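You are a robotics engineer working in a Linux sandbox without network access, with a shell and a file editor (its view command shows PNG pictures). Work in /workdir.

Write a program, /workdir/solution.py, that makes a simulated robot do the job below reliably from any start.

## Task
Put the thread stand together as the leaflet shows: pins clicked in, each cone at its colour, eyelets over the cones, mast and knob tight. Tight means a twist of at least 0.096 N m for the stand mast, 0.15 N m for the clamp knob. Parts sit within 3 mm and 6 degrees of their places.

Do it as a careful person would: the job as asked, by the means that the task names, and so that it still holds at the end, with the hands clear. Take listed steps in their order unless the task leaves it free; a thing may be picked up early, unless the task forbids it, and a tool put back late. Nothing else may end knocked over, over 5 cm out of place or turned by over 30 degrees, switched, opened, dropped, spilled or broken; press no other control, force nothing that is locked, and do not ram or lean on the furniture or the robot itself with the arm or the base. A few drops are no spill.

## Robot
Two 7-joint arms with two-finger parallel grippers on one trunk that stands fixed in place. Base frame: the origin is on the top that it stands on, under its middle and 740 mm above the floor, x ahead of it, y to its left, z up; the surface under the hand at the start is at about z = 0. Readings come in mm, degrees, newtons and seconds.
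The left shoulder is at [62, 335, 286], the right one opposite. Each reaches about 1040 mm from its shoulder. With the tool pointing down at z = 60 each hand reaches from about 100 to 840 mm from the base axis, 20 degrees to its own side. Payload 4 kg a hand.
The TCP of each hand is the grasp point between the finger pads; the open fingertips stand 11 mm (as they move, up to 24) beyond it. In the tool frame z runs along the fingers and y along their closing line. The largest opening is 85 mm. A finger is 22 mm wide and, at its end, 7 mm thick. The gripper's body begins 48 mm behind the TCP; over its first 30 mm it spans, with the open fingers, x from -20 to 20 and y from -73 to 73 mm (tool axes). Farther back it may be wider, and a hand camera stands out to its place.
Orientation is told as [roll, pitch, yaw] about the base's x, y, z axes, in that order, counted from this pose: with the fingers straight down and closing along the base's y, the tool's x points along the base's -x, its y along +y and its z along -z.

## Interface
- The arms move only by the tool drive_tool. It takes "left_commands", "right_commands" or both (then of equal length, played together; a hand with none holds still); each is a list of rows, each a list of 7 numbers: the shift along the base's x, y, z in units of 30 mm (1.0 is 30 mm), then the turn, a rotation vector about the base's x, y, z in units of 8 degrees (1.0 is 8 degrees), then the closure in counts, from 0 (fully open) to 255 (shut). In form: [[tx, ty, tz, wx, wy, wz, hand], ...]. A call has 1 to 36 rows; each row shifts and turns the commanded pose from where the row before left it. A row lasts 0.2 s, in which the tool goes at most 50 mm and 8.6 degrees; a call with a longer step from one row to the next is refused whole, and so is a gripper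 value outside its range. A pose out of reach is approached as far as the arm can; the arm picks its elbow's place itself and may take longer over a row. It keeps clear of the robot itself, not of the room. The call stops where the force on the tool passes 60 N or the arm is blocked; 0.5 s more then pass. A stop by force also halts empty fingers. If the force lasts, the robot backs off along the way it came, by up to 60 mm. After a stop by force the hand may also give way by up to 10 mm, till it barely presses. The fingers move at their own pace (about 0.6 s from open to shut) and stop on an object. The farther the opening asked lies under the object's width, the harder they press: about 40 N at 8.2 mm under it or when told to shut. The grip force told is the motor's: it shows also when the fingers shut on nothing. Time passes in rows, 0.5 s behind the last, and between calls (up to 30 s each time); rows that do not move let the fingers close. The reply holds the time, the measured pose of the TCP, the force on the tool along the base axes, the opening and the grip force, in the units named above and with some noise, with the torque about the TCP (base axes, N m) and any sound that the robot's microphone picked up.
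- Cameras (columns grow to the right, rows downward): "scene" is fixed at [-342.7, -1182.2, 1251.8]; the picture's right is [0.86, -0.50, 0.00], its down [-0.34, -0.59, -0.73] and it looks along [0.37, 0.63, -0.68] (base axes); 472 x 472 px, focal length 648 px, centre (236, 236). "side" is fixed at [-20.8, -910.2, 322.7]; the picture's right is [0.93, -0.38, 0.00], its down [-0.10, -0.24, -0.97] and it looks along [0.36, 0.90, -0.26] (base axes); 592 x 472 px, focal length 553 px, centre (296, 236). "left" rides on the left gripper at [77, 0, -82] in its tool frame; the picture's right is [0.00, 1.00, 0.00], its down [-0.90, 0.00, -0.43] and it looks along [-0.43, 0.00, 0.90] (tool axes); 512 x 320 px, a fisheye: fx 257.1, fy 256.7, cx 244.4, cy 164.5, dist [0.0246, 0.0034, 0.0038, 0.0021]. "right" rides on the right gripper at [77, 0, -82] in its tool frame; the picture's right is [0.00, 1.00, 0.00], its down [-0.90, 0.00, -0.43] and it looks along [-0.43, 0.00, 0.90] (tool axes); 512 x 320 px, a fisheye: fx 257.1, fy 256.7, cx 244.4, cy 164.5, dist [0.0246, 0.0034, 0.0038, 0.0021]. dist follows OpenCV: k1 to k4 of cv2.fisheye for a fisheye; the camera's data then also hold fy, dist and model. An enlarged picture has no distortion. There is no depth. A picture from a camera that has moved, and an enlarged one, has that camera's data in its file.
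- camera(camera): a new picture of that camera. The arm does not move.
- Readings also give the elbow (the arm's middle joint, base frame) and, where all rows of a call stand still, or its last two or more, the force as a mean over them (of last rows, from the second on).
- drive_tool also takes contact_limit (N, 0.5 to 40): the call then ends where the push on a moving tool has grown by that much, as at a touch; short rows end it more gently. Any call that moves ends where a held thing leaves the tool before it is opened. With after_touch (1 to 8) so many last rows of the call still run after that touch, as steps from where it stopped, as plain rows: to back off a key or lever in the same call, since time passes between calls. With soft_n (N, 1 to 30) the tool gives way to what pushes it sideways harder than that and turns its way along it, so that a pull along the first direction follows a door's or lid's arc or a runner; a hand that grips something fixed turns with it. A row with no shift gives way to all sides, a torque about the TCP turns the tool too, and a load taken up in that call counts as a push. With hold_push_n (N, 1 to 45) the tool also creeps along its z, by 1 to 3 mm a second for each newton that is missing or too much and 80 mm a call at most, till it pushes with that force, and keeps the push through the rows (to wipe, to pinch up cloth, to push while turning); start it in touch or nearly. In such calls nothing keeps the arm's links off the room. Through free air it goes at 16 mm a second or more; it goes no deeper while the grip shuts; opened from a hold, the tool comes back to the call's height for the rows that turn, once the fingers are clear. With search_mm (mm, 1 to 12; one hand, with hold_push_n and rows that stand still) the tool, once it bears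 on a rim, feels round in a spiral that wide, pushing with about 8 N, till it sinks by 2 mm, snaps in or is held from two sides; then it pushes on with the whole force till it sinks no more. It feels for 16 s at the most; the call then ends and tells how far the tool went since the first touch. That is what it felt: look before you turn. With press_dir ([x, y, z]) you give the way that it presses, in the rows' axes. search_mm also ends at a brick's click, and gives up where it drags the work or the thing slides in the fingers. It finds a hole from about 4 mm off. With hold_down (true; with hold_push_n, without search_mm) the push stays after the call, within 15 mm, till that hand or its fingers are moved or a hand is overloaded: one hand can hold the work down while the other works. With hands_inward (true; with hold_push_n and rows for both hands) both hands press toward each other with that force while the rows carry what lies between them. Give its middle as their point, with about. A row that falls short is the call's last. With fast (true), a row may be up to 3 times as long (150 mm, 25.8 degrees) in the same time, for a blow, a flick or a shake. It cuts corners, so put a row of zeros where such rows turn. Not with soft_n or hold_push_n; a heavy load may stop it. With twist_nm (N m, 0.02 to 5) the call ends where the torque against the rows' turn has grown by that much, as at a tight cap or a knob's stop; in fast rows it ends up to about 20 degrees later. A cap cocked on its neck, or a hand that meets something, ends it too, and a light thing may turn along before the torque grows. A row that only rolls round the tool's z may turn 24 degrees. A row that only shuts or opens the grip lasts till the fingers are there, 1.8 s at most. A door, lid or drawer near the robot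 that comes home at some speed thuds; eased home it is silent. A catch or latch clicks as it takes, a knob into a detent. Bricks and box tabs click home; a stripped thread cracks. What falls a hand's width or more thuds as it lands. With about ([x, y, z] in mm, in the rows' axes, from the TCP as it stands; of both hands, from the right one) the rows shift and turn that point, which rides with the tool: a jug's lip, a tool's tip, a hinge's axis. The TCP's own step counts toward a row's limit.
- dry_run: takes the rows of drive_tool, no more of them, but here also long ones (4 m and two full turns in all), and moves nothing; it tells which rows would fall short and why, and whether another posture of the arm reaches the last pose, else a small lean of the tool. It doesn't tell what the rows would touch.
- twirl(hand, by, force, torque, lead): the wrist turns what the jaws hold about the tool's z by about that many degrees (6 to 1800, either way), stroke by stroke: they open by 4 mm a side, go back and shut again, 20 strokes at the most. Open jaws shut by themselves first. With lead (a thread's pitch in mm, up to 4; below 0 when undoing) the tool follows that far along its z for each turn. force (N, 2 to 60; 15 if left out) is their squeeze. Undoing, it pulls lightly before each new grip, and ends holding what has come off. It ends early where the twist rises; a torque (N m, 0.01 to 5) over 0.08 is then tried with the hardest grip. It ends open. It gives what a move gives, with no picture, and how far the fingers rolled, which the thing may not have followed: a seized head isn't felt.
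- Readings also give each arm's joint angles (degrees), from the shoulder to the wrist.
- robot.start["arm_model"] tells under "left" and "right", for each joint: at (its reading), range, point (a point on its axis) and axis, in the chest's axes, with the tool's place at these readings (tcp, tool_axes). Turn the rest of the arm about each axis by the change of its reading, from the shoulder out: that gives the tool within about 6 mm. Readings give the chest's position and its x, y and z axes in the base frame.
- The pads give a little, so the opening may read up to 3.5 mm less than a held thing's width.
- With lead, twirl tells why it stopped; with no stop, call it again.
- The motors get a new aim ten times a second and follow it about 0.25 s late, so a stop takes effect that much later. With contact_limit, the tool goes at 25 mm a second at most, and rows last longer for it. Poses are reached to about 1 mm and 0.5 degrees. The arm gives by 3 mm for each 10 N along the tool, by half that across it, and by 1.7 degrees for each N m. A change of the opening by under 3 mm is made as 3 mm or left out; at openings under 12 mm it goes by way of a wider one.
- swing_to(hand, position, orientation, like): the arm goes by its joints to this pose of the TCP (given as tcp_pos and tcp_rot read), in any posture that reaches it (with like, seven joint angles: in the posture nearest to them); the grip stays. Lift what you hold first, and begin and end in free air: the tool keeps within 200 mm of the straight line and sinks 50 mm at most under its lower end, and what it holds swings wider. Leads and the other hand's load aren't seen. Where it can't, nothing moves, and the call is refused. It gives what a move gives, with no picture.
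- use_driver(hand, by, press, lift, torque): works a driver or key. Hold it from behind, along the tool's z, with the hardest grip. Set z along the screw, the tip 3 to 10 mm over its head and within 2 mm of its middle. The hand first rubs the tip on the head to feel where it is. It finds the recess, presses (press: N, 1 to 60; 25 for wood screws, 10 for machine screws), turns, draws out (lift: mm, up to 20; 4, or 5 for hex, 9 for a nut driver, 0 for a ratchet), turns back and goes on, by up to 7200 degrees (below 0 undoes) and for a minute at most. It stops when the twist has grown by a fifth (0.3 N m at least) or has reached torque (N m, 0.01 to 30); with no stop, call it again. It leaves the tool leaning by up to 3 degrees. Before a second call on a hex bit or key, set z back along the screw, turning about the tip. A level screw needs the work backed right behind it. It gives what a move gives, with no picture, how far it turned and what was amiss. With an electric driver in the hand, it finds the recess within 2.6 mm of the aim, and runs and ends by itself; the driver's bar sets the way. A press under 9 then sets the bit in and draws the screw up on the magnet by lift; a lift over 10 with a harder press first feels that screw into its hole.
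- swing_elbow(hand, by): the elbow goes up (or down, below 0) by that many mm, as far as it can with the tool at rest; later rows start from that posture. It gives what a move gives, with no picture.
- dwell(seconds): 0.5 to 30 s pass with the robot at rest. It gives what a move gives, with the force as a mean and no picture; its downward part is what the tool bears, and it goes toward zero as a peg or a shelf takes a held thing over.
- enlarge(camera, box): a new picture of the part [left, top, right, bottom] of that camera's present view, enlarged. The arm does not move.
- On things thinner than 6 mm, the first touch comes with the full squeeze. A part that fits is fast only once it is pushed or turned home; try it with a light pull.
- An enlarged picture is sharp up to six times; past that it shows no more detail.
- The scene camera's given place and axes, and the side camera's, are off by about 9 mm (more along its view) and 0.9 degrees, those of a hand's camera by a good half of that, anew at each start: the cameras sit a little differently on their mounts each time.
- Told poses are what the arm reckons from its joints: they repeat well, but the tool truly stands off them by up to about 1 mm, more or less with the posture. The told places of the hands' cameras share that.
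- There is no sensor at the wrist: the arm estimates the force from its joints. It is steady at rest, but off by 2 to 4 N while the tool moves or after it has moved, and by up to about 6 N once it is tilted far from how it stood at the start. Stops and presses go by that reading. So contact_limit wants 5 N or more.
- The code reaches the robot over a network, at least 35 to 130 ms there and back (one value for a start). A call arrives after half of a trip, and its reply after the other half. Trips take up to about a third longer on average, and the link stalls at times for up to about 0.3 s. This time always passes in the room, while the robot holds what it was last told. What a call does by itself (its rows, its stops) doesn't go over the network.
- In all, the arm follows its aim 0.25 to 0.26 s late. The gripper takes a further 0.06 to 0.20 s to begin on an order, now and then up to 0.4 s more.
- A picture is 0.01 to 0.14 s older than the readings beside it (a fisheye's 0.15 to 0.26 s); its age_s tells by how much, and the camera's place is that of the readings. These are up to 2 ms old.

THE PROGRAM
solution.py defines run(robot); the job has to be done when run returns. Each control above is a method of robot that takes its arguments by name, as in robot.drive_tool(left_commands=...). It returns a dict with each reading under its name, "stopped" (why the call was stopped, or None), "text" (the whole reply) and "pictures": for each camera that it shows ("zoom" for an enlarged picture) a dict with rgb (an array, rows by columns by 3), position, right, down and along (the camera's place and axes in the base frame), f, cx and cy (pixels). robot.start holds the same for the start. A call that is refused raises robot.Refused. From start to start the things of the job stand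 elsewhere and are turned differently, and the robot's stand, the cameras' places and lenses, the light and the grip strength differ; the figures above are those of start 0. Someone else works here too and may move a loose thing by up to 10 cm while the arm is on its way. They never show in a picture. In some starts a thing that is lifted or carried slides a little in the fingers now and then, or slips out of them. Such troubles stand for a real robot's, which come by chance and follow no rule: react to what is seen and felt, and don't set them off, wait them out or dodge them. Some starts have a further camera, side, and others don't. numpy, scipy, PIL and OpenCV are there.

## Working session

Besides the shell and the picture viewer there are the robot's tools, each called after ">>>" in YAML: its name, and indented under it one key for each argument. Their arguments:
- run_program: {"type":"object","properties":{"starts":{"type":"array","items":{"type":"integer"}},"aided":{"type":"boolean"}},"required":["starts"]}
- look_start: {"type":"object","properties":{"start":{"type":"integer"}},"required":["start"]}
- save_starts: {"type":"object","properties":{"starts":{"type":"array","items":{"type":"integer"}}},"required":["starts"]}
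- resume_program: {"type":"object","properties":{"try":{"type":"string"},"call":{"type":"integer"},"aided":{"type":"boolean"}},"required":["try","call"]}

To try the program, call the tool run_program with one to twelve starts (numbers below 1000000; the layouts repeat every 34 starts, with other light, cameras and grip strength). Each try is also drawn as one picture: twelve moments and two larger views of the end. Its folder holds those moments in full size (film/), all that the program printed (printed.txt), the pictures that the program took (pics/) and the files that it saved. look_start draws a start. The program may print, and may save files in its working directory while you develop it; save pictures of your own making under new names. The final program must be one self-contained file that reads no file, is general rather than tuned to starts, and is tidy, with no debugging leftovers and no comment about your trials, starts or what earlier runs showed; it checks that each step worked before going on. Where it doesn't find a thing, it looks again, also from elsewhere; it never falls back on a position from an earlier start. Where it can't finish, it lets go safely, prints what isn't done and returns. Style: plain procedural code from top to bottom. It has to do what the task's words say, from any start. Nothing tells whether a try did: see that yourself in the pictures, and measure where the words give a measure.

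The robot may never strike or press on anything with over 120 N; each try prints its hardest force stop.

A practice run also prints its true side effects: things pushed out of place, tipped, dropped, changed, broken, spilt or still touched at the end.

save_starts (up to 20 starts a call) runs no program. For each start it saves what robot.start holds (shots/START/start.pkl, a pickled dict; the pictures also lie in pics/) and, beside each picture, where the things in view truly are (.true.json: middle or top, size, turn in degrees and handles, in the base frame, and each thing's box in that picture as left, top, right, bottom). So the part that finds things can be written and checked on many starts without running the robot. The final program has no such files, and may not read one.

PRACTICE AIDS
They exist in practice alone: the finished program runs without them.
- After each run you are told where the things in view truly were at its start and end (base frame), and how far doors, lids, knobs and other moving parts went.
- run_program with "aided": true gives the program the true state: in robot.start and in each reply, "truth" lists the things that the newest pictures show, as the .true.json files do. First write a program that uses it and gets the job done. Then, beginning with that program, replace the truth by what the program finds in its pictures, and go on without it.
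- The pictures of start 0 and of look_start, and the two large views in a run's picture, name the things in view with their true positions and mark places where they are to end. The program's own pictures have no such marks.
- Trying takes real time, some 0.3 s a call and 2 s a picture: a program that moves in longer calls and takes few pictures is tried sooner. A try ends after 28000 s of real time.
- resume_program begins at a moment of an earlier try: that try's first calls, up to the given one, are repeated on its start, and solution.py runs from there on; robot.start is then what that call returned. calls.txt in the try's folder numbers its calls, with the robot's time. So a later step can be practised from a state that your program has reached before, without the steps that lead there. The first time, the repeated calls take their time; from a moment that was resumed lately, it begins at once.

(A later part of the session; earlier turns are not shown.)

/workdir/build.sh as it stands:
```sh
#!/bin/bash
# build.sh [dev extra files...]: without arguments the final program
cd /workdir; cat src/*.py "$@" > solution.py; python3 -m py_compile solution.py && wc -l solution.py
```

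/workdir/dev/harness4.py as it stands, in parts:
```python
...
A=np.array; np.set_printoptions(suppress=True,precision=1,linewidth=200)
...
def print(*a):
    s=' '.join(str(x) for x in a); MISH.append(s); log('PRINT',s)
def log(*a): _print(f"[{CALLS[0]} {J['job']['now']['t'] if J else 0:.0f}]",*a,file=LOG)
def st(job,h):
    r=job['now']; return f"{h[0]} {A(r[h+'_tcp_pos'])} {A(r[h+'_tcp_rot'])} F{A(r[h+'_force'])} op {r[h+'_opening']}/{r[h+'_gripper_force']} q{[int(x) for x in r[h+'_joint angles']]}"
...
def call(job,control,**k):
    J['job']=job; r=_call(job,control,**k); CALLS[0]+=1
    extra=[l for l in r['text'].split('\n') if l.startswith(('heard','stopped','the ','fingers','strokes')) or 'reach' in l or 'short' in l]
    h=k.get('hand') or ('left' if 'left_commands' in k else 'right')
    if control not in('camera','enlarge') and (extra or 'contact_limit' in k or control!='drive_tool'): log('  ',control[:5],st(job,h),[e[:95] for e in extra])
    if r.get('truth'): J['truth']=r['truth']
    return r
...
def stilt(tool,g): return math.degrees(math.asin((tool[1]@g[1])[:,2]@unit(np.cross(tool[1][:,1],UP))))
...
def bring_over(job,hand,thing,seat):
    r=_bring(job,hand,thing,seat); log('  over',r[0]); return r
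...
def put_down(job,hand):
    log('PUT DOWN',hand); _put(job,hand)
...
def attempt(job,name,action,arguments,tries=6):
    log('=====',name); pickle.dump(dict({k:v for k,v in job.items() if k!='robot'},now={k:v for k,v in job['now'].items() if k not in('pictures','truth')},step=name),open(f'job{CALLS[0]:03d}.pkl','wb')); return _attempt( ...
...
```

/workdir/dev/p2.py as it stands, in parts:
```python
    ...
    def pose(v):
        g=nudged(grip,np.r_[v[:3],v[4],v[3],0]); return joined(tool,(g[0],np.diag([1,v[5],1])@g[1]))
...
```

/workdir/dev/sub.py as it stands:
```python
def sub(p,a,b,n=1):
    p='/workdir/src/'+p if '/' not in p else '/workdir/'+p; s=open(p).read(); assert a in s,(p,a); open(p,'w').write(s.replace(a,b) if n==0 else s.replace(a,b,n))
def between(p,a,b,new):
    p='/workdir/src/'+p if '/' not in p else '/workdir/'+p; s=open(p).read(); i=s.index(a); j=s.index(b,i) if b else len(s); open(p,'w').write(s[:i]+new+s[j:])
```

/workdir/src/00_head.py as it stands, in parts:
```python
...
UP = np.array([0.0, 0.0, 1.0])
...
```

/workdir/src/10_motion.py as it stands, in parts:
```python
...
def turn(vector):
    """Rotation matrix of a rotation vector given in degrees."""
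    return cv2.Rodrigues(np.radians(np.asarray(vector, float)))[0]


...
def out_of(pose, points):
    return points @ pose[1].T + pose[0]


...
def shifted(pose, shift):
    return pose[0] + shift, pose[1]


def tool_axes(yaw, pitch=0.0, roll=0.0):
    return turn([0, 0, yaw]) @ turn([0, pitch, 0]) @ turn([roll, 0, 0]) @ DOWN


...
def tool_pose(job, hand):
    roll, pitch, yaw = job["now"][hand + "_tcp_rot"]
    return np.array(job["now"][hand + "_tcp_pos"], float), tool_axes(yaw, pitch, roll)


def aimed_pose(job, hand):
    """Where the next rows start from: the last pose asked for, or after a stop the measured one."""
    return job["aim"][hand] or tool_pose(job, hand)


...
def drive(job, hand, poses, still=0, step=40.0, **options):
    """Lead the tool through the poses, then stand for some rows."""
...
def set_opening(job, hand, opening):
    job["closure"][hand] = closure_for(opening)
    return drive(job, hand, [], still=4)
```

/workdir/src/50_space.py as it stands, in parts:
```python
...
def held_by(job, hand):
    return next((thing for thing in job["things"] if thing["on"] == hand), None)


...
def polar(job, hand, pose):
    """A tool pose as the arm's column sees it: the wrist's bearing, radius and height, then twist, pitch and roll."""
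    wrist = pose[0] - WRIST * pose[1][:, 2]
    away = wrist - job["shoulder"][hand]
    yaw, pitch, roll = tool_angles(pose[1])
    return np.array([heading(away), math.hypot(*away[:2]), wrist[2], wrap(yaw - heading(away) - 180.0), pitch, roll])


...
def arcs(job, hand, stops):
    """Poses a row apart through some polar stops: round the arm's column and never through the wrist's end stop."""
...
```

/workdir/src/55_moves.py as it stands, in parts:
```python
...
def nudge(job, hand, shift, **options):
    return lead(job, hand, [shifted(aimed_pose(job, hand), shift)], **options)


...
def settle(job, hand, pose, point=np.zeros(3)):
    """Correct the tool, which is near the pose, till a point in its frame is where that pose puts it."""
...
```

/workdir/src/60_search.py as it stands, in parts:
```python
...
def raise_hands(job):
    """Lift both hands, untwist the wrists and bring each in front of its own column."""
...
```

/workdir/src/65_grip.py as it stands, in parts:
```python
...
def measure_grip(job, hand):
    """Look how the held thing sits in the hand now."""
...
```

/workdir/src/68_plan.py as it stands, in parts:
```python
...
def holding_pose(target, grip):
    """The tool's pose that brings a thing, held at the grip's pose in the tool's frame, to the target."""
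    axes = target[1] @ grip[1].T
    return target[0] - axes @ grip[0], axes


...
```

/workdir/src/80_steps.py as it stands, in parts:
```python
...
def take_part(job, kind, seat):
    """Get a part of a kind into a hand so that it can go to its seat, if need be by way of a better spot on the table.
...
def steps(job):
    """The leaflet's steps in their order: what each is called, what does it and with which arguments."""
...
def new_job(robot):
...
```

```bash
cd /workdir && for s in 10 23 4 7; do echo == $s; W=200 dev/L 029_start$s | grep -E "miss x" | sed -E 's/^\[[0-9]+ [0-9]+\] //' | head -7; done; W=170 dev/L 029_start7 | sed -n '/PICK pad/,$p' | head -70
```

```text
== 10
miss x [0.6 0.1 -0.3 0.1 -0. 0.2 0.5 0.1 -0.2] y [0.3 -0.5 0.5 0.1 0.1 0.5 -0.7 0.1 0.1] z [6.7 5.5 3.8 2.5 1.5 0.2 -0.9 -1. -4.5]
miss x [-0.7 -0.3 0.3 0.2 -0.4 0.4 -0.5 0.6 0.1] y [0.3 0.6 -0.4 -0.3 0.7 -0.4 0.4 -0.4 -0.4] z [6.3 5. 3.5 2.2 1.2 0.2 -1.2 -2. -4.4]
miss x [0.5 -0.2 0.2 -0.1 -0.2 0.4 -0.4 0.4 -0. ] y [-0.2 0.6 -0.1 -0.6 -0.5 0.4 -0.4 0.2 0.9] z [6.3 4.9 3.5 2.3 1.3 0.3 -1. -1.8 -4. ]
miss x [-0.7 0.2 0.6 0.7 -0.7 0.2 0.2 -0.8 -0.6] y [0.9 0. -0.2 -0.2 -0.2 0.3 0.4 -0. -0.2] z [6.4 4.6 2.7 2.9 1.3 0.6 -0.7 -1.6 -4.3]
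miss x [0.2 0.1 -0.2 -0.1 0.2 -0.1 0.2 -0.6 -0.5] y [0.3 -0.5 0.9 -0.1 0.1 0.3 0.1 -0.6 -0.6] z [6.2 5. 2.6 1.6 1.6 0.8 -0.8 -1.9 -4.5]
miss x [0.2 -0.5 0.1 0.1 0.1 -0.2 -0.5 1. 0.2] y [-0.5 0.6 -0.4 -0.5 1. -0.5 0.2 0.2 -0.4] z [6. 5.1 2.6 1.8 0.6 0.7 -0.9 -1.9 -4.7]
miss x [-0.6 -0.1 0.3 0.3 0.2 -0. 0.2 -0.5 -0.7] y [-0.1 -0. 0.1 0.2 0.1 0. 0.1 0.2 0.3] z [6.4 4.8 3.4 2.1 1.2 -0.1 -0.4 -2.1 -4.5]
== 23
miss x [0.3 0.1 -0.9 -0.1 -0.2 -0.2 0.5 0.3 0.3] y [-0.1 -0.3 -0.2 -0.4 -0. 0.9 -0.7 0.5 0.5] z [6.9 5.5 3.6 2.2 1.4 0.3 -0.9 -2. -4.2]
miss x [0.1 0.3 0.1 0. 0.2 0. 0.1 0.1 -0.7] y [-0. 0.1 -0.9 -0. -0. -0.2 -0.1 -0.1 0.2] z [7.4 5. 4.1 3. 2.1 0.7 -0.2 -1.4 -3.8]
miss x [-0.1 0.9 -0.6 0.5 0.4 -0.6 0.2 0.3 -0.1] y [0.3 0.1 0.3 -0.2 -0.1 0.2 -0.2 -0.2 -0.2] z [7.3 5.1 3.9 2.6 1.8 0.9 -0.6 -0.6 -3.7]
miss x [0.8 0.2 0.4 -0.2 0.2 -0. -0.1 -0.1 -0.3] y [0.2 -0.1 0.2 0.1 -0.2 0. -0.1 -0.1 0.1] z [7. 5.4 3.9 2.8 1.7 0.5 -0.6 -1.8 -4. ]
miss x [-0. 0.3 0.3 -0.1 0.3 0.3 0.3 0.3 -0.8] y [-0.4 -0.4 0.7 -0.5 -0.3 -0.3 0.6 -0.3 0. ] z [6.9 5.5 3.3 3.3 1.8 0.6 -0.4 -1.7 -3.9]
miss x [-0.2 -0. -0. -0. 0.1 -0. 0.5 -0.5 -0. ] y [-0.7 0.4 0.4 -0.6 0.8 -0.3 -0.4 0.3 0.3] z [7.3 5.1 4. 2.8 1.6 0.5 -0.2 -1.6 -4.1]
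miss x [0.6 0.1 0.2 -0. -0.3 0.9 -0.3 -0.1 -0.5] y [0.2 0.3 0.3 0.2 0.3 -0.1 0.2 0.4 0. ] z [7. 4.7 3.5 2.4 1. 0.1 0.3 -0.9 -4.7]
== 4
miss x [-0.4 0.1 -0.2 -0.1 0.1 0.3 0.5 -0.5 -0.4] y [0.3 0.3 -0.7 0.1 -0. 0.3 0.3 0.2 0.4] z [6.5 5. 2.8 2. 2. 0.3 -0.9 -1.6 -4. ]
miss x [-0.3 -0.2 0.1 0.2 -0. -0.1 -0.1 -0.2 -0.1] y [0. 0. 0.2 0.2 -0.8 0. 0.1 -0.1 0.1] z [6. 4.8 3.5 2.3 1.1 0.1 -1.2 -2.1 -4.3]
miss x [0.1 -0. 0. -0.7 0.2 0.1 0.2 -0.5 -0.5] y [0.2 0.2 -0.8 -0.4 0.8 -0.3 -0.4 0.3 0.4] z [6. 4.9 2.6 2. 1. -0.2 -1.1 -2. -4.3]
miss x [-0.2 -0.4 0.1 0.3 0.2 -0. -0.1 0.1 0.4] y [0.5 0.6 -0.2 -0.1 -0.1 -0.1 0.2 0.1 -0.1] z [5.8 4.9 3.3 2.1 1. -0.1 -1.4 -2.3 -4.7]
miss x [0. 0.1 0.4 0.1 -0.7 0.3 0.1 0.1 -0.1] y [-0.2 -0.2 0.8 -0.7 -0.1 0.9 -0.3 -0.3 -0.4] z [6.3 4.9 2.7 1.8 0.6 -0.5 -0.4 -1.7 -4.6]
miss x [-0.1 0. 0. -0.1 -0.1 -0.4 0.2 -0.2 0.2] y [0.1 0.3 0.3 0.1 0.4 -1.1 0.6 -0.6 -0.5] z [6.1 4.9 2.7 1.8 0.4 -0.8 -1.7 -2.2 -4.4]
miss x [0.6 -0.2 -0.2 -0.2 0.6 -0.5 -0.6 0.9 1.3] y [-0.1 0.2 0.2 0. 0.1 -1. 0.4 0.2 0.3] z [5.8 3.7 2.9 1.5 0.4 -0.6 -1.7 -2.1 -4.7]
== 7
miss x [-0.1 -0.3 -0.2 0.3 0.3 0.3 0.1 -0.3 0. ] y [0. -0.1 -0.2 0.3 0.5 0.4 -0.6 0.5 -0.4] z [7.8 5.2 4.5 3. 1.8 0.9 0.6 -0.3 -1.7]
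miss x [0.5 -0.4 0.5 -0.2 -0.2 0.7 -0.4 0.1 -0.3] y [0.1 0.6 0.2 -0.6 0.5 0.3 -0.7 -0.3 0.1] z [7. 5.3 3.2 2.3 1.2 0.2 -0.6 -1.9 -3.5]
miss x [0.3 0.3 0.2 -0.6 -0.1 0.3 0.2 0.4 -0.2] y [0.2 0.5 -0.7 0.7 -0.7 0.4 0.3 -0.5 -0.6] z [7.6 5.6 4.4 3.3 2.2 1.3 0. -0.2 -1.5]
miss x [-0.2 0.3 -0.5 0.1 0.3 0.3 -1.1 0.1 0.3] y [0.3 0. 0.1 -0.1 -0. 0.1 -0. -0.1 -0. ] z [6.8 5.6 4.1 2.6 1.4 0.4 -0.7 -1.5 -3.7]
miss x [1. 0.8 -0.1 0.1 -0. -0.2 0.7 0.1 -0.4] y [0.1 -0.1 -0.2 0.1 0. -0.2 0.3 0.2 0. ] z [7.2 5.2 3.8 3. 1.7 0.7 0.3 -0.9 -3.7]
miss x [-0.4 -0.5 -0.5 -0.1 -0.5 0.2 -0. 0.3 0.4] y [0.4 0.6 -0.6 0.4 -0.4 0.5 -0. 0.3 0.3] z [6.8 5.6 3.3 2.4 1.1 0.8 -0.2 -0.2 -1.8]
[140 225] PICK pad left [296.8 -137.2 0. ] yaw,pitch [120. -0.]
[141 225] dry_r l [379.5 446.3 429.9] [0.1 -0.1 -159.9] F[-0.5 -1.4 0.1] op 85.1/0.0 q[-14, 3, 6, 80, 0, 96, 0] ['every row is in reach']
[143 232] fit pad [296.6 -139.8 0. ] 0.0 d [-0.1 -2.7 0. ] share 0.95
[144 238] drive l [296.7 -140.3 36.1] [0.1 0.2 120. ] F[-1.7 -0.6 0.5] op 74.4/0.0 q[50, 49, -22, 88, 23, 46, -21] []
[147 240] fit pad [296.7 -138.5 0. ] 0.0 d [0.1 1.3 0. ] share 0.98
[148 242] drive l [296.1 -138.8 24.2] [0.1 0.2 120. ] F[-1.9 -1.6 0.7] op 74.4/0.0 q[50, 50, -22, 89, 24, 44, -22] []
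[153 249] G firm 40.5 37.4 
[154 251] G TABLE 54.5 54.8 1.7 
[157 255] held pad [-0.1 -1.1 25.1] d [-0.5 -1.1 1.1] tilt -0.1 share 0.98 op 54.8 true off [-1.2 -0. 0.6] tilt 0
[157 255] picked l [297.3 -138.2 119.5] [-0.2 0.1 120. ] F[-1.4 -1. -1.6] op 54.8/1.5 q[48, 42, -25, 85, 20, 56, -18]
[158 255] dry_r l [297.3 -138.2 119.5] [-0.2 0.1 120. ] F[-1.4 -1. -1.6] op 54.8/1.5 q[48, 42, -25, 85, 20, 56, -18] ['every row is in reach']
[160 259] fit base [312.7 103.4 0. ] -93.3 d [0. -1.4 0. ] share 1.00
[161 259] held pad [-0. -1.1 25.1] d [0. 0. -0.] tilt 0.1 share 1.00 op 54.8 true off [-0.7 -1. -0.2] tilt 0
[163 262] fit ring [314.4 145. 104.8] 0.0 d [-0.6 1.8 0. ] share 1.00
[164 263] over [314.4 145. 104.8]
[164 263] G over 54.8 1.3 
[174 272] miss x [-0.1 -0.3 -0.2 0.3 0.3 0.3 0.1 -0.3 0. ] y [0. -0.1 -0.2 0.3 0.5 0.4 -0.6 0.5 -0.4] z [7.8 5.2 4.5 3. 1.8 0.9 0.6 -0.3 -1.7]
[175 272] held pad [-0.8 -1. 23.9] d [-0.7 0.1 -1.2] tilt -8.1 share 0.90 op 55.2 true off [-0.8 -0.7 -0.2] tilt 9
[177 275] held pad [-1.3 -1.2 24.8] d [-0.5 -0.2 0.9] tilt -8.1 share 0.82 op 54.8 true off [-0.6 -0.6 -0.9] tilt 8
[177 275] TRIAL l 54.8 (0, 0) real [0.1 -0.6] [-0.3 0.5] OK d [-0.7 0.1 -1.2] t -8 s 0.90 | d [-1.2 -0.1 -0.3] t -8 s 0.82
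[179 280] held pad [-0.6 -1. 23.5] d [0.7 0.3 -1.2] tilt -7.5 share 0.84 op 54.8 true off [-0.7 -1.7 0.1] tilt 8
[180 282] PUT DOWN left
[181 282] dry_r l [313.3 144.9 178.9] [0.3 0.3 146.6] F[-1.6 -0.7 -2.2] op 54.8/1.2 q[16, 12, -22, 120, 5, 47, -9] ['every row is in reach']
[183 286] dry_r l [399.1 451.9 120.5] [-0.1 -0.2 -149.9] F[-1.3 0.5 -0.5] op 54.8/1.4 q[-18, 22, 1, 118, 0, 39, -9] ['every row is in reach']
[185 295] drive l [366.3 586.4 23.3] [-0.1 -0.2 -149.9] F[-0.9 -0.3 2.5] op 54.8/2.0 q[-38, 38, 2, 115, -2, 26, 12] []
[187 299] FIND AGAIN pad
[188 299] dry_r l [366.6 586. 119.6] [-0.1 -0.1 -149.9] F[-2. -0.6 -2.3] op 73.9/0.0 q[-37, 26, 3, 111, -1, 42, 11] ['every row is in reach']
[191 303] dry_r l [337.2 484.2 307.8] [-14.9 -1.1 125. ] F[-0.9 -0.5 -1.9] op 84.7/0.0 q[-34, -8, -6, 115, 2, 57, 81] ['every row is in reach']
[194 308] dry_r l [364.8 587.9 270. ] [0.2 -0.4 -140.2] F[-2.1 -1.3 -1.7] op 84.7/0.0 q[-40, 14, 0, 96, 0, 69, 0] ['every row is in reach']
[196 313] free pad [311. 139.2 19.8] -93.3 tilt 0.0 d [-4. -4. 0.] share 0.00
[196 313] SPOTF pad (array([367.3, 585.7, 0. ]), 0, 0) 0.91 cpu 1
[196 313] found table [367.3 585.7 0. ] 0
[196 313] plan pad seat 1.3 left cpu 0
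[196 313] plan pad seat 18.0 left cpu 0
[196 313] plan pad seat 28.8 left cpu 1
[196 313] plan pad seat 8.8 right cpu 0
[196 313] PICK pad left [367.3 585.7 0. ] yaw,pitch [-150. -0.]
[197 313] dry_r l [260.6 576. 307.5] [15. -1.2 -44.9] F[0.1 -1.1 -1.4] op 84.7/0.0 q[-45, -8, 7, 116, -2, 57, -81] ['every row is in reach']
[199 320] fit pad [367.6 585.4 0. ] 0.0 d [0.3 -0.3 0. ] share 0.98
[200 325] drive l [366.7 586.3 35.4] [-0.1 0. -149.9] F[0.3 -1.5 -2.2] op 73.9/0.1 q[-41, 36, -2, 115, 3, 27, 7] []
[205 330] fit pad [367.4 585.2 0. ] 0.0 d [-0.2 -0.2 0. ] share 0.97
[206 332] drive l [367.7 584.9 23.4] [-0.1 0. -149.9] F[-0.4 -1.5 -1.1] op 73.9/0.0 q[-41, 38, -2, 115, 3, 26, 6] []
[211 340] G firm 39.6 39.3 
[212 342] G TABLE 54.5 55.2 2.0 
[215 345] held pad [-0.5 -1.1 24.8] d [-0.2 -1.1 1.6] tilt -0.1 share 1.00 op 55.7 true off [0.5 -1.4 -0.2] tilt 0
[215 345] picked l [367.5 584.9 119. ] [-0.2 0. -149.9] F[-0.9 -1.7 -1. ] op 55.7/1.8 q[-41, 26, -2, 111, 2, 42, 7]
[216 345] dry_r l [367.5 584.9 119. ] [-0.2 0. -149.9] F[-0.9 -1.7 -1. ] op 55.7/1.8 q[-41, 26, -2, 111, 2, 42, 7] ['every row is in reach']
[218 351] fit base [312.5 103.6 -0.2] -93.3 d [-0.2 0.3 0. ] share 0.99
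[219 351] held pad [-0.5 -1.3 27.7] d [-0.1 -0.3 2.9] tilt -0.3 share 0.93 op 55.2 true off [-0.9 -1.1 -0.5] tilt 1
[220 354] drive l [281.2 163.7 141.8] [0.1 0.1 146.6] F[-1.1 -0.1 -0.6] op 54.8/0.1 q[10, 13, -31, 129, 11, 38, -15] ['heard: thud']
[221 354] fit ring [314. 142.8 104.8] 0.0 d [-0.7 -0.7 0. ] share 1.00
[222 356] over [314. 142.8 104.8]
[222 356] G over 54.8 0.0 
[232 365] miss x [0.5 -0.4 0.5 -0.2 -0.2 0.7 -0.4 0.1 -0.3] y [0.1 0.6 0.2 -0.6 0.5 0.3 -0.7 -0.3 0.1] z [7. 5.3 3.2 2.3 1.2 0.2 -0.6 -1.9 -3.5]
[233 365] held pad [-6.7 -3.5 28.9] d [-6.1 -2.2 1.2] tilt -51.7 share 0.39 op 54.8 true off [-37.9 1.3 78.3] tilt 0
[233 365] TRIAL l 54.8 (0.5, 0) real [0.1 -0.7] [0.6 -0.3] BAD d [0. 0. 0.] t -0 s 0.39 | 
[235 369] held pad [9.5 -2.1 23. ] d [10. -0.8 -4.7] tilt 50.5 share 0.34 op 54.8 true off [-47.5 0. 96.1] tilt 0
[235 369] LOST
[237 373] plan pad seat 18.0 left cpu 0
[237 373] plan pad seat 28.8 left cpu 1
[237 373] plan pad seat 8.8 right cpu 0
[238 373] dry_r l [313.9 141. 201.6] [0.1 0.2 146.7] F[-1.2 -0.9 -2.1] op 80.1/0.0 q[8, 11, -31, 117, 7, 52, -11] ['every row is in reach']
[239 378] PICK pad right [655.7 -179.5 0. ] yaw,pitch [120. -0.]
[240 378] dry_r r [345.6 -380.1 471.2] [-0.3 0.2 169.9] F[0.9 0.6 0.6] op 24.4/0.1 q[13, -3, 21, 79, 0, 103, -1] ['every row is in reach']
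[242 385] fit pad [655.6 -179.7 0. ] 0.0 d [-0.2 -0.2 0. ] share 0.98
[243 391] drive r [655.7 -179.2 36.1] [0.1 -0.2 120. ] F[1.3 0.2 0.5] op 73.9/0.1 q[20, 56, 14, 66, -14, 58, -65] []
[248 396] fit pad [653. -178. 0.] 0.0 d [-2.6 1.7 0. ] share 0.07
[248 396] PRINT the pad is not where it was
[248 396] FIND AGAIN pad
[249 396] dry_r r [656.3 -179.8 35.5] [0.1 -0.2 120. ] F[0.9 1. -0.5] op 73.7/0.0 q[20, 57, 14, 66, -14, 58, -65] ['every row is in reach']
```

```bash
cd /workdir
cat > dev/x6.py <<'E'


def dev_run(robot):
    job=new_job(robot); raise_hands(job); hand='right'
    P=(A([330.,-20,260]),tool_axes(-130)); drive(job,'left',arcs(job,'left',[polar(job,'left',aimed_pose(job,'left')),A([35.,300,780,0,0,0])]))
    drive(job,hand,arcs(job,hand,[polar(job,hand,aimed_pose(job,hand)),polar(job,hand,P)]),still=4); T=P[1]
    def e(ref=P): return (tool_pose(job,hand)[0]-ref[0])@T*[1,1,-1]
    def go(v,**k): drive(job,hand,[shifted(P,T@(A(v,float)*[1,1,-1]))],**k); return e()
    log('start',e(),st(job,hand))
    for ax in (1,0,2):
        seq=np.r_[np.arange(0,3.01,.2),np.arange(2.8,-.01,-.2)]; out=A([go(np.eye(3)[ax]*s) for s in seq]); log('axis',ax); log(' cmd',seq)
        for k in range(3): log(' got',out[:,k])
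    for k in range(4):
        go([0,0,10]); o=[go([0,0.5*k,0])]
        for d in (.5,.5,1,2,4): call(job,'dwell',seconds=d); o.append(e())
        log('dwell',*o)
    for step in (1.,2.5,5.,10.):
        for k in range(3):
            go([0,0,40]); o=[go([0,0,z],step=step)-[0,0,z] for z in (30,20,10,0)]; log('descent',step,*o)
    for k in range(4):
        go([0,0,40]); o=[go([0,0,z],step=2.5,still=3)-[0,0,z] for z in (30,25,20,15,10,5,0)]; log('descent still',*o)
E
./build.sh dev/harness4.py dev/x6.py
```

```text
1856 solution.py
```

>>> run_program:
  starts: [8]
  aided: true

```text
start 8: the program ran to its end; ended at 265 s after 223 calls; force stops 0; side effects: none; picture: runs/030_start8/film.png
truly, at the start (base frame, mm): stand base middle [335.0, -20.0, 17.0], turned -90.0 degrees; felt pad middle [549.0, -305.0, 5.0], turned 81.0 degrees; cone insert middle [341.0, 472.0, 22.0], turned -48.0 degrees; thread cone middle [452.0, 392.0, 54.0], turned 85.0 degrees; felt pad middle [187.0, -46.0, 5.0], turned -68.0 degrees; cone insert middle [235.0, 379.0, 22.0], turned 176.0 degrees; thread cone middle [470.0, 212.0, 54.0], turned 50.0 degrees; felt pad middle [427.0, -355.0, 5.0], turned 138.0 degrees; cone insert middle [172.0, 292.0, 22.0], turned -95.0 degrees; thread cone middle [333.0, 357.0, 54.0], turned 10.0 degrees; felt pad middle [255.0, -246.0, 5.0], turned -129.0 degrees; cone insert middle [229.0, 208.0, 22.0], turned 134.0 degrees; thread cone middle [569.0, 279.0, 54.0], turned -34.0 degrees; guide bar middle [459.0, -1.0, 5.0], turned -88.0 degrees; spool pin middle [495.0, -210.0, 56.0], turned 0.0 degrees; spool pin middle [495.0, -255.0, 56.0], turned 0.0 degrees
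truly, at the end (base frame, mm): stand base middle [335.0, -20.0, 17.0], turned -90.0 degrees; felt pad middle [549.0, -305.0, 5.0], turned 81.0 degrees; cone insert middle [341.0, 472.0, 22.0], turned -48.0 degrees; thread cone middle [452.0, 392.0, 54.0], turned 85.0 degrees; felt pad middle [187.0, -46.0, 5.0], turned -68.0 degrees; cone insert middle [235.0, 379.0, 22.0], turned 176.0 degrees; thread cone middle [470.0, 212.0, 54.0], turned 50.0 degrees; felt pad middle [427.0, -355.0, 5.0], turned 138.0 degrees; cone insert middle [172.0, 292.0, 22.0], turned -95.0 degrees; thread cone middle [333.0, 357.0, 54.0], turned 10.0 degrees; felt pad middle [255.0, -246.0, 5.0], turned -129.0 degrees; cone insert middle [229.0, 208.0, 22.0], turned 134.0 degrees; thread cone middle [569.0, 279.0, 54.0], turned -34.0 degrees; guide bar middle [459.0, -1.0, 5.0], turned -88.0 degrees; spool pin middle [495.0, -210.0, 56.0], turned 0.0 degrees; spool pin middle [495.0, -255.0, 56.0], turned 0.0 degrees
 real 157
```

```bash
cd /workdir && W=220 dev/L 030_start8 | grep -v dwell.r
```

```text
[10 21] start [-0.2 -0.2 1. ] r [329.7 -20. 261. ] [0.2 -0.1 -129.9] F[-0.7 -0.6 0.6] op 85.2/0.1 q[25, 19, -32, 94, 11, 68, -10]
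[41 44] axis 1
[41 44] cmd [0. 0.2 0.4 0.6 0.8 1. 1.2 1.4 1.6 1.8 2. 2.2 2.4 2.6 2.8 3. 2.8 2.6 2.4 2.2 2. 1.8 1.6 1.4 1.2 1. 0.8 0.6 0.4 0.2 -0. ]
[41 44] got [-0.2 -0.2 0.4 0.4 0.4 0.4 0.4 0.5 0.5 0.5 0.5 0.5 1.1 1.1 1.1 1.1 1.1 1.1 1.1 1.1 0.4 0.4 0.4 0.4 0.4 0.4 0.4 0.4 0.4 0.4 -0.3]
[41 44] got [-0.2 -0.2 0.6 0.6 0.6 0.6 0.6 2. 1.9 1.9 1.9 1.9 2.7 2.6 2.6 2.6 2.6 2.6 2.6 2.6 1.7 1.9 1.9 1.9 1.9 0.3 0.5 0.5 0.5 0.5 -0.4]
[41 44] got [1. 1. 0.8 0.7 0.8 0.8 0.7 0.8 0.8 0.8 0.8 0.8 0.7 0.6 0.7 0.7 0.7 0.7 0.7 0.7 0.6 0.7 0.6 0.6 0.6 0.8 0.8 0.8 0.8 0.8 0.6]
[72 68] axis 0
[72 68] cmd [0. 0.2 0.4 0.6 0.8 1. 1.2 1.4 1.6 1.8 2. 2.2 2.4 2.6 2.8 3. 2.8 2.6 2.4 2.2 2. 1.8 1.6 1.4 1.2 1. 0.8 0.6 0.4 0.2 -0. ]
[72 68] got [-0.3 -0.3 -0.3 0.7 0.6 0.6 1.2 1.1 1.1 1.1 2.1 2.8 2.7 2.7 2.8 2.8 2.8 2.8 2.7 2.7 2.7 2.7 2.1 1.3 1.3 1.3 1.3 0.6 0.7 0.7 0.7]
[72 68] got [-0.3 -0.3 -0.3 -0.1 -0. -0. -0.9 -0.8 -0.8 -0.8 -0. -0.6 -0.5 -0.5 -0.6 -0.6 -0.6 -0.6 -0.5 -0.5 -0.5 -0.5 -0. -0.7 -0.6 -0.6 -0.6 -0.2 -0.3 -0.3 -0.3]
[72 68] got [0.7 0.6 0.6 0.5 0.6 0.6 0.6 0.6 0.7 0.6 0.6 0.6 0.6 0.6 0.6 0.6 0.6 0.6 0.6 0.6 0.6 0.6 0.6 0.5 0.6 0.5 0.5 0.7 0.7 0.7 0.7]
[103 91] axis 2
[103 91] cmd [0. 0.2 0.4 0.6 0.8 1. 1.2 1.4 1.6 1.8 2. 2.2 2.4 2.6 2.8 3. 2.8 2.6 2.4 2.2 2. 1.8 1.6 1.4 1.2 1. 0.8 0.6 0.4 0.2 -0. ]
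[103 91] got [0.7 0.7 0.7 0.6 0.5 0.5 0.5 0.5 0.7 0.6 0.7 0.7 0.7 0.6 0.5 0.4 0.4 0.5 0.5 0.5 0.5 0.5 0.5 0.5 0.5 0.4 0.4 0.4 0.4 0.4 0.3]
[103 91] got [-0.3 -0.3 -0.2 -0.1 -0.2 -0.2 -0.2 -0.2 0.1 -0. 0.1 0.1 0.1 -0.1 -0.2 -0.1 -0.1 -0.2 -0.2 -0.4 -0.4 -0.4 -0.4 -0.4 -0.4 0. 0. 0. 0. 0. -0.1]
[103 91] got [0.7 0.7 0.7 1.4 1.4 1.3 1.4 1.4 2.7 2.6 2.6 2.6 2.6 3.7 3.6 3.6 3.6 3.6 3.6 2.6 2.6 2.7 2.7 2.7 2.7 1.4 1.5 1.5 1.5 1.5 0.2]
[110 103] dwell [-0.8 -0.1 0.4] [-0.6 -0.1 0.3] [-0.6 -0.1 0.3] [-0.6 -0.1 0.3] [-0.6 -0.1 0.3] [-0.6 -0.1 0.3]
[117 116] dwell [-0.5 0.3 0.4] [-0.4 0.3 0.9] [-0.4 0.3 0.8] [-0.4 0.3 0.8] [-0.4 0.3 0.8] [-0.4 0.3 0.8]
[124 128] dwell [-0.7 0.3 0.4] [-0.5 0.4 0.9] [-0.5 0.4 0.8] [-0.5 0.4 0.8] [-0.5 0.4 0.8] [-0.5 0.4 0.8]
[131 140] dwell [-0.2 1.2 0.2] [0. 1.1 0.7] [0. 1.1 0.6] [0. 1.1 0.6] [-0. 1.2 0.6] [0. 1.1 0.6]
[136 151] descent 1.0 [-0. -0.4 0.8] [-0.2 -0.5 0.6] [-0.1 -0.3 0.9] [-0.1 -0.2 0.2]
[141 162] descent 1.0 [0.2 -0.3 0.8] [0.3 -0.4 0.8] [-0.2 0.1 0.7] [-0.2 0.4 0.8]
[146 173] descent 1.0 [0. -0.1 0.5] [0.1 0.1 0.6] [0.1 0.3 0.9] [-0.5 -0.3 0.7]
[151 179] descent 2.5 [-0.2 -0.4 0.7] [0.3 -0.5 0.7] [-0.2 -0.4 0.8] [-0.1 -0.4 0.1]
[156 185] descent 2.5 [0.1 -0.8 -0.1] [-0.4 -0. 0.3] [-0.6 -0.3 0.5] [-0.7 -0.6 1. ]
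[161 192] descent 2.5 [-0.2 -0.1 0.8] [0.1 0.1 0.3] [-0. 0.3 0.3] [-0. -0.4 0.4]
[166 196] descent 5.0 [0.4 -0.5 0.9] [0.2 -0.3 -0.1] [-0.2 -0.2 0.4] [0.2 -0.3 0.3]
[171 201] descent 5.0 [-0.2 -0.2 0.2] [0.2 -0.1 0.7] [0.2 0.2 0.3] [0.1 -0.1 0.6]
[176 205] descent 5.0 [0.2 -0.3 -0. ] [0.1 -0.1 0.1] [0.1 -0.2 0.4] [-0.4 -0.8 0.4]
[181 209] descent 10.0 [-0.1 -0.4 0.7] [0.1 -0.2 0.5] [0.2 -0.1 0.7] [0.3 -0.3 0.1]
[186 213] descent 10.0 [-0.1 -0.2 0.6] [0.2 -0.4 1. ] [-0.1 -0.2 0.4] [0. -0.3 0.8]
[191 216] descent 10.0 [0.4 -0.5 0.5] [0.3 -0.3 1. ] [-0.2 0.1 0.4] [-0.3 -0. 1.1]
[199 229] descent still [-0.2 0.1 1.1] [-0. 0.1 0.7] [-0. 0.3 0.6] [0.1 -0.1 0.8] [0. 0. 0.4] [0.2 0.1 1.2] [-0.1 0.1 1. ]
[207 241] descent still [-0.1 0.2 0.6] [0.1 0.1 0.8] [0.3 0. 0.8] [0.3 0. 0.4] [0.2 0.1 1.1] [0.4 -0.2 0.7] [-0.1 -0.1 0.7]
[215 253] descent still [-0.5 -0.1 0.8] [-0.2 -0.1 0.9] [-0.2 -0.2 0.8] [0. -0.1 0.6] [-0.4 -0. 0.8] [0.4 -0.2 0.7] [0.2 0.2 0.4]
[223 265] descent still [-0.3 -0.1 1.2] [-0. -0.5 0.5] [0. -0.3 0.8] [0.2 -0.4 0.6] [0.2 -0.2 0.7] [0.3 -0.3 1.3] [0.1 -0.3 0.7]
```

```bash
cd /workdir
cat > tmp/e.py <<'E'
import sys; sys.path.insert(0,'/workdir/dev')
from sub import *
between('55_moves.py','def settle','def ease_arm','''def settle(job, hand, pose, point=np.zeros(3), tolerance=0.5):
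    """Bring a point of the tool, which is near the pose, exactly to where the pose puts it.

    The joints move in small steps, so the tool leans a trifle this way and that till it comes to rest there."""
    target = out_of(pose, point)
    for count in range(16):
        miss = out_of(tool_pose(job, hand), point) - target
        if np.linalg.norm(miss[:2]) < tolerance + 0.015 * count and abs(miss[2]) < 0.7:
            return
        axes = turn(0.3 * turn([0, 0, 137.5 * count])[:, 0]) @ pose[1]
        job["aim"][hand] = shifted(aimed_pose(job, hand), miss / (count + 2.0))
        lead(job, hand, [(target - axes @ point, axes)], still=2)


''')
E
python3 tmp/e.py
cat > dev/x5.py <<'E'


ASK=[54.5]; PICKS=[0]
def rd(job,h,tag,r=None):
    r=r or job['now']; log('  G',tag,r[h+'_opening'],r[h+'_gripper_force'],(r['stopped'] or '')[:70])
_close=close_on; _hold=check_hold; _lead=lead
def lead(job,hand,poses,**o):
    t=held_by(job,hand)
    if not (t and t['kind']=='pad'): return _lead(job,hand,poses,**o)
    r=drive(job,hand,poses,**o)
    if 'left the tool' in (r['stopped'] or ''): rd(job,hand,'LEFT')
    return bool(r['stopped'])
def close_on(job,hand,thing):
    ok=_close(job,hand,thing)
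    if ok and thing['kind']=='pad':
        k=PICKS[0]+int(abs(job['base']['pose'][0][1])); PICKS[0]+=1; ASK[0]=(54.0,52.5)[k%2]
        r=set_opening(job,hand,ASK[0]); rd(job,hand,f'TABLE {ASK[0]}',r)
    return ok
def dev_run(robot):
    job=new_job(robot); raise_hands(job); attempt(job,'look',survey,[0],1); w=steps(job); attempt(job,*w[1],3)
    seat=A([-40.,0,20]); pad=None; t0=time.time()
    for off in ((0,0),(.7,0),(-.7,0),(0,.6),(0,-.6),(1.1,0),(-1.1,0),(0,0),(0,.9),(0,-.9),(0,0),(1.5,0),(-1.5,0),(0,0),(0,1.2),(0,-1.2),(0,0),(2,0),(-2,0)):
        if time.time()-t0>1100: break
        try:
            if pad is None:
                if not any(t['kind']=='pad' for t in job['things']): break
                pad=take_part(job,'pad',seat); hand=pad['on']
                if hand=='stand': job['things'].remove(pad); pad=None; continue
                entry=bring_over(job,hand,pad,seat); rd(job,hand,'over'); first=pad['pose']
            g0=pad['pose']; T=tool_pose(job,hand)[1]
            at=holding_pose(shifted(entry,T@A([*off,0.])*[1,1,0]),g0); lead(job,hand,[shifted(at,2.0*UP)],step=5.,still=2); c0=CALLS[0]
            settle(job,hand,shifted(at,1.5*UP),g0[0],0.15); err=lambda:(out_of(tool_pose(job,hand),g0[0])-entry[0])@T*[1,1,-1]; e0=err(); n=CALLS[0]-c0
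            nudge(job,hand,-8*UP,still=2); e1=err()
            def state():
                measure_grip(job,hand); g=pad['pose']; t=stilt(tool_pose(job,hand),g)
                return f"d {g[0]-g0[0]} t {t:.0f} s {J['share']:.2f} op {job['now'][hand+'_opening']}/{job['now'][hand+'_gripper_force']}",np.linalg.norm(g[0]-g0[0])<2.5 and abs(t)<10 and J['share']>.7,t
            a,ok,t=state(); log('TRIAL',hand[0],off,'n',n,'from',e0,'to',e1,'OK' if ok else 'BAD',a)
            for k in range(3):
                if abs(t)>=10 and J['share']>.55:
                    nudge(job,hand,np.sign(t)*1.5*T[:,0],still=2); a,ok,t=state(); log('   RIGHT',err(),'OK' if ok else 'BAD',a)
            if not ok and abs(t)<12 and J['share']>.55:
                nudge(job,hand,-3*UP,still=2); log('   DEEPER',err(),state()[0])
            lead(job,hand,[shifted(at,9*UP)],step=2.,still=3); c,ok,t=state()
            if job['now'][hand+'_gripper_force']<0.5 and J['share']<.6:
                log('LOST',[(t['centre'],t['tilt']) for t in J['truth'] if 'felt' in t['name'] and np.linalg.norm((t['centre']-entry[0])[:2])<100],entry[0]); job['things'].remove(pad); pad=None; set_opening(job,hand,80); nudge(job,hand,60*UP); continue
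            if not ok or abs(t)>3 or np.linalg.norm(pad['pose'][0]-first[0])>2.5:
                pad['pose']=first; nudge(job,hand,40*UP); mg=measure_grip; globals()['measure_grip']=lambda *a:None
                try: put_down(job,hand)
                finally: globals()['measure_grip']=mg
                pad=None
        except Mishap as m: print(m); pad=None
E
./build.sh dev/harness4.py dev/x5.py
```

```text
1890 solution.py
```

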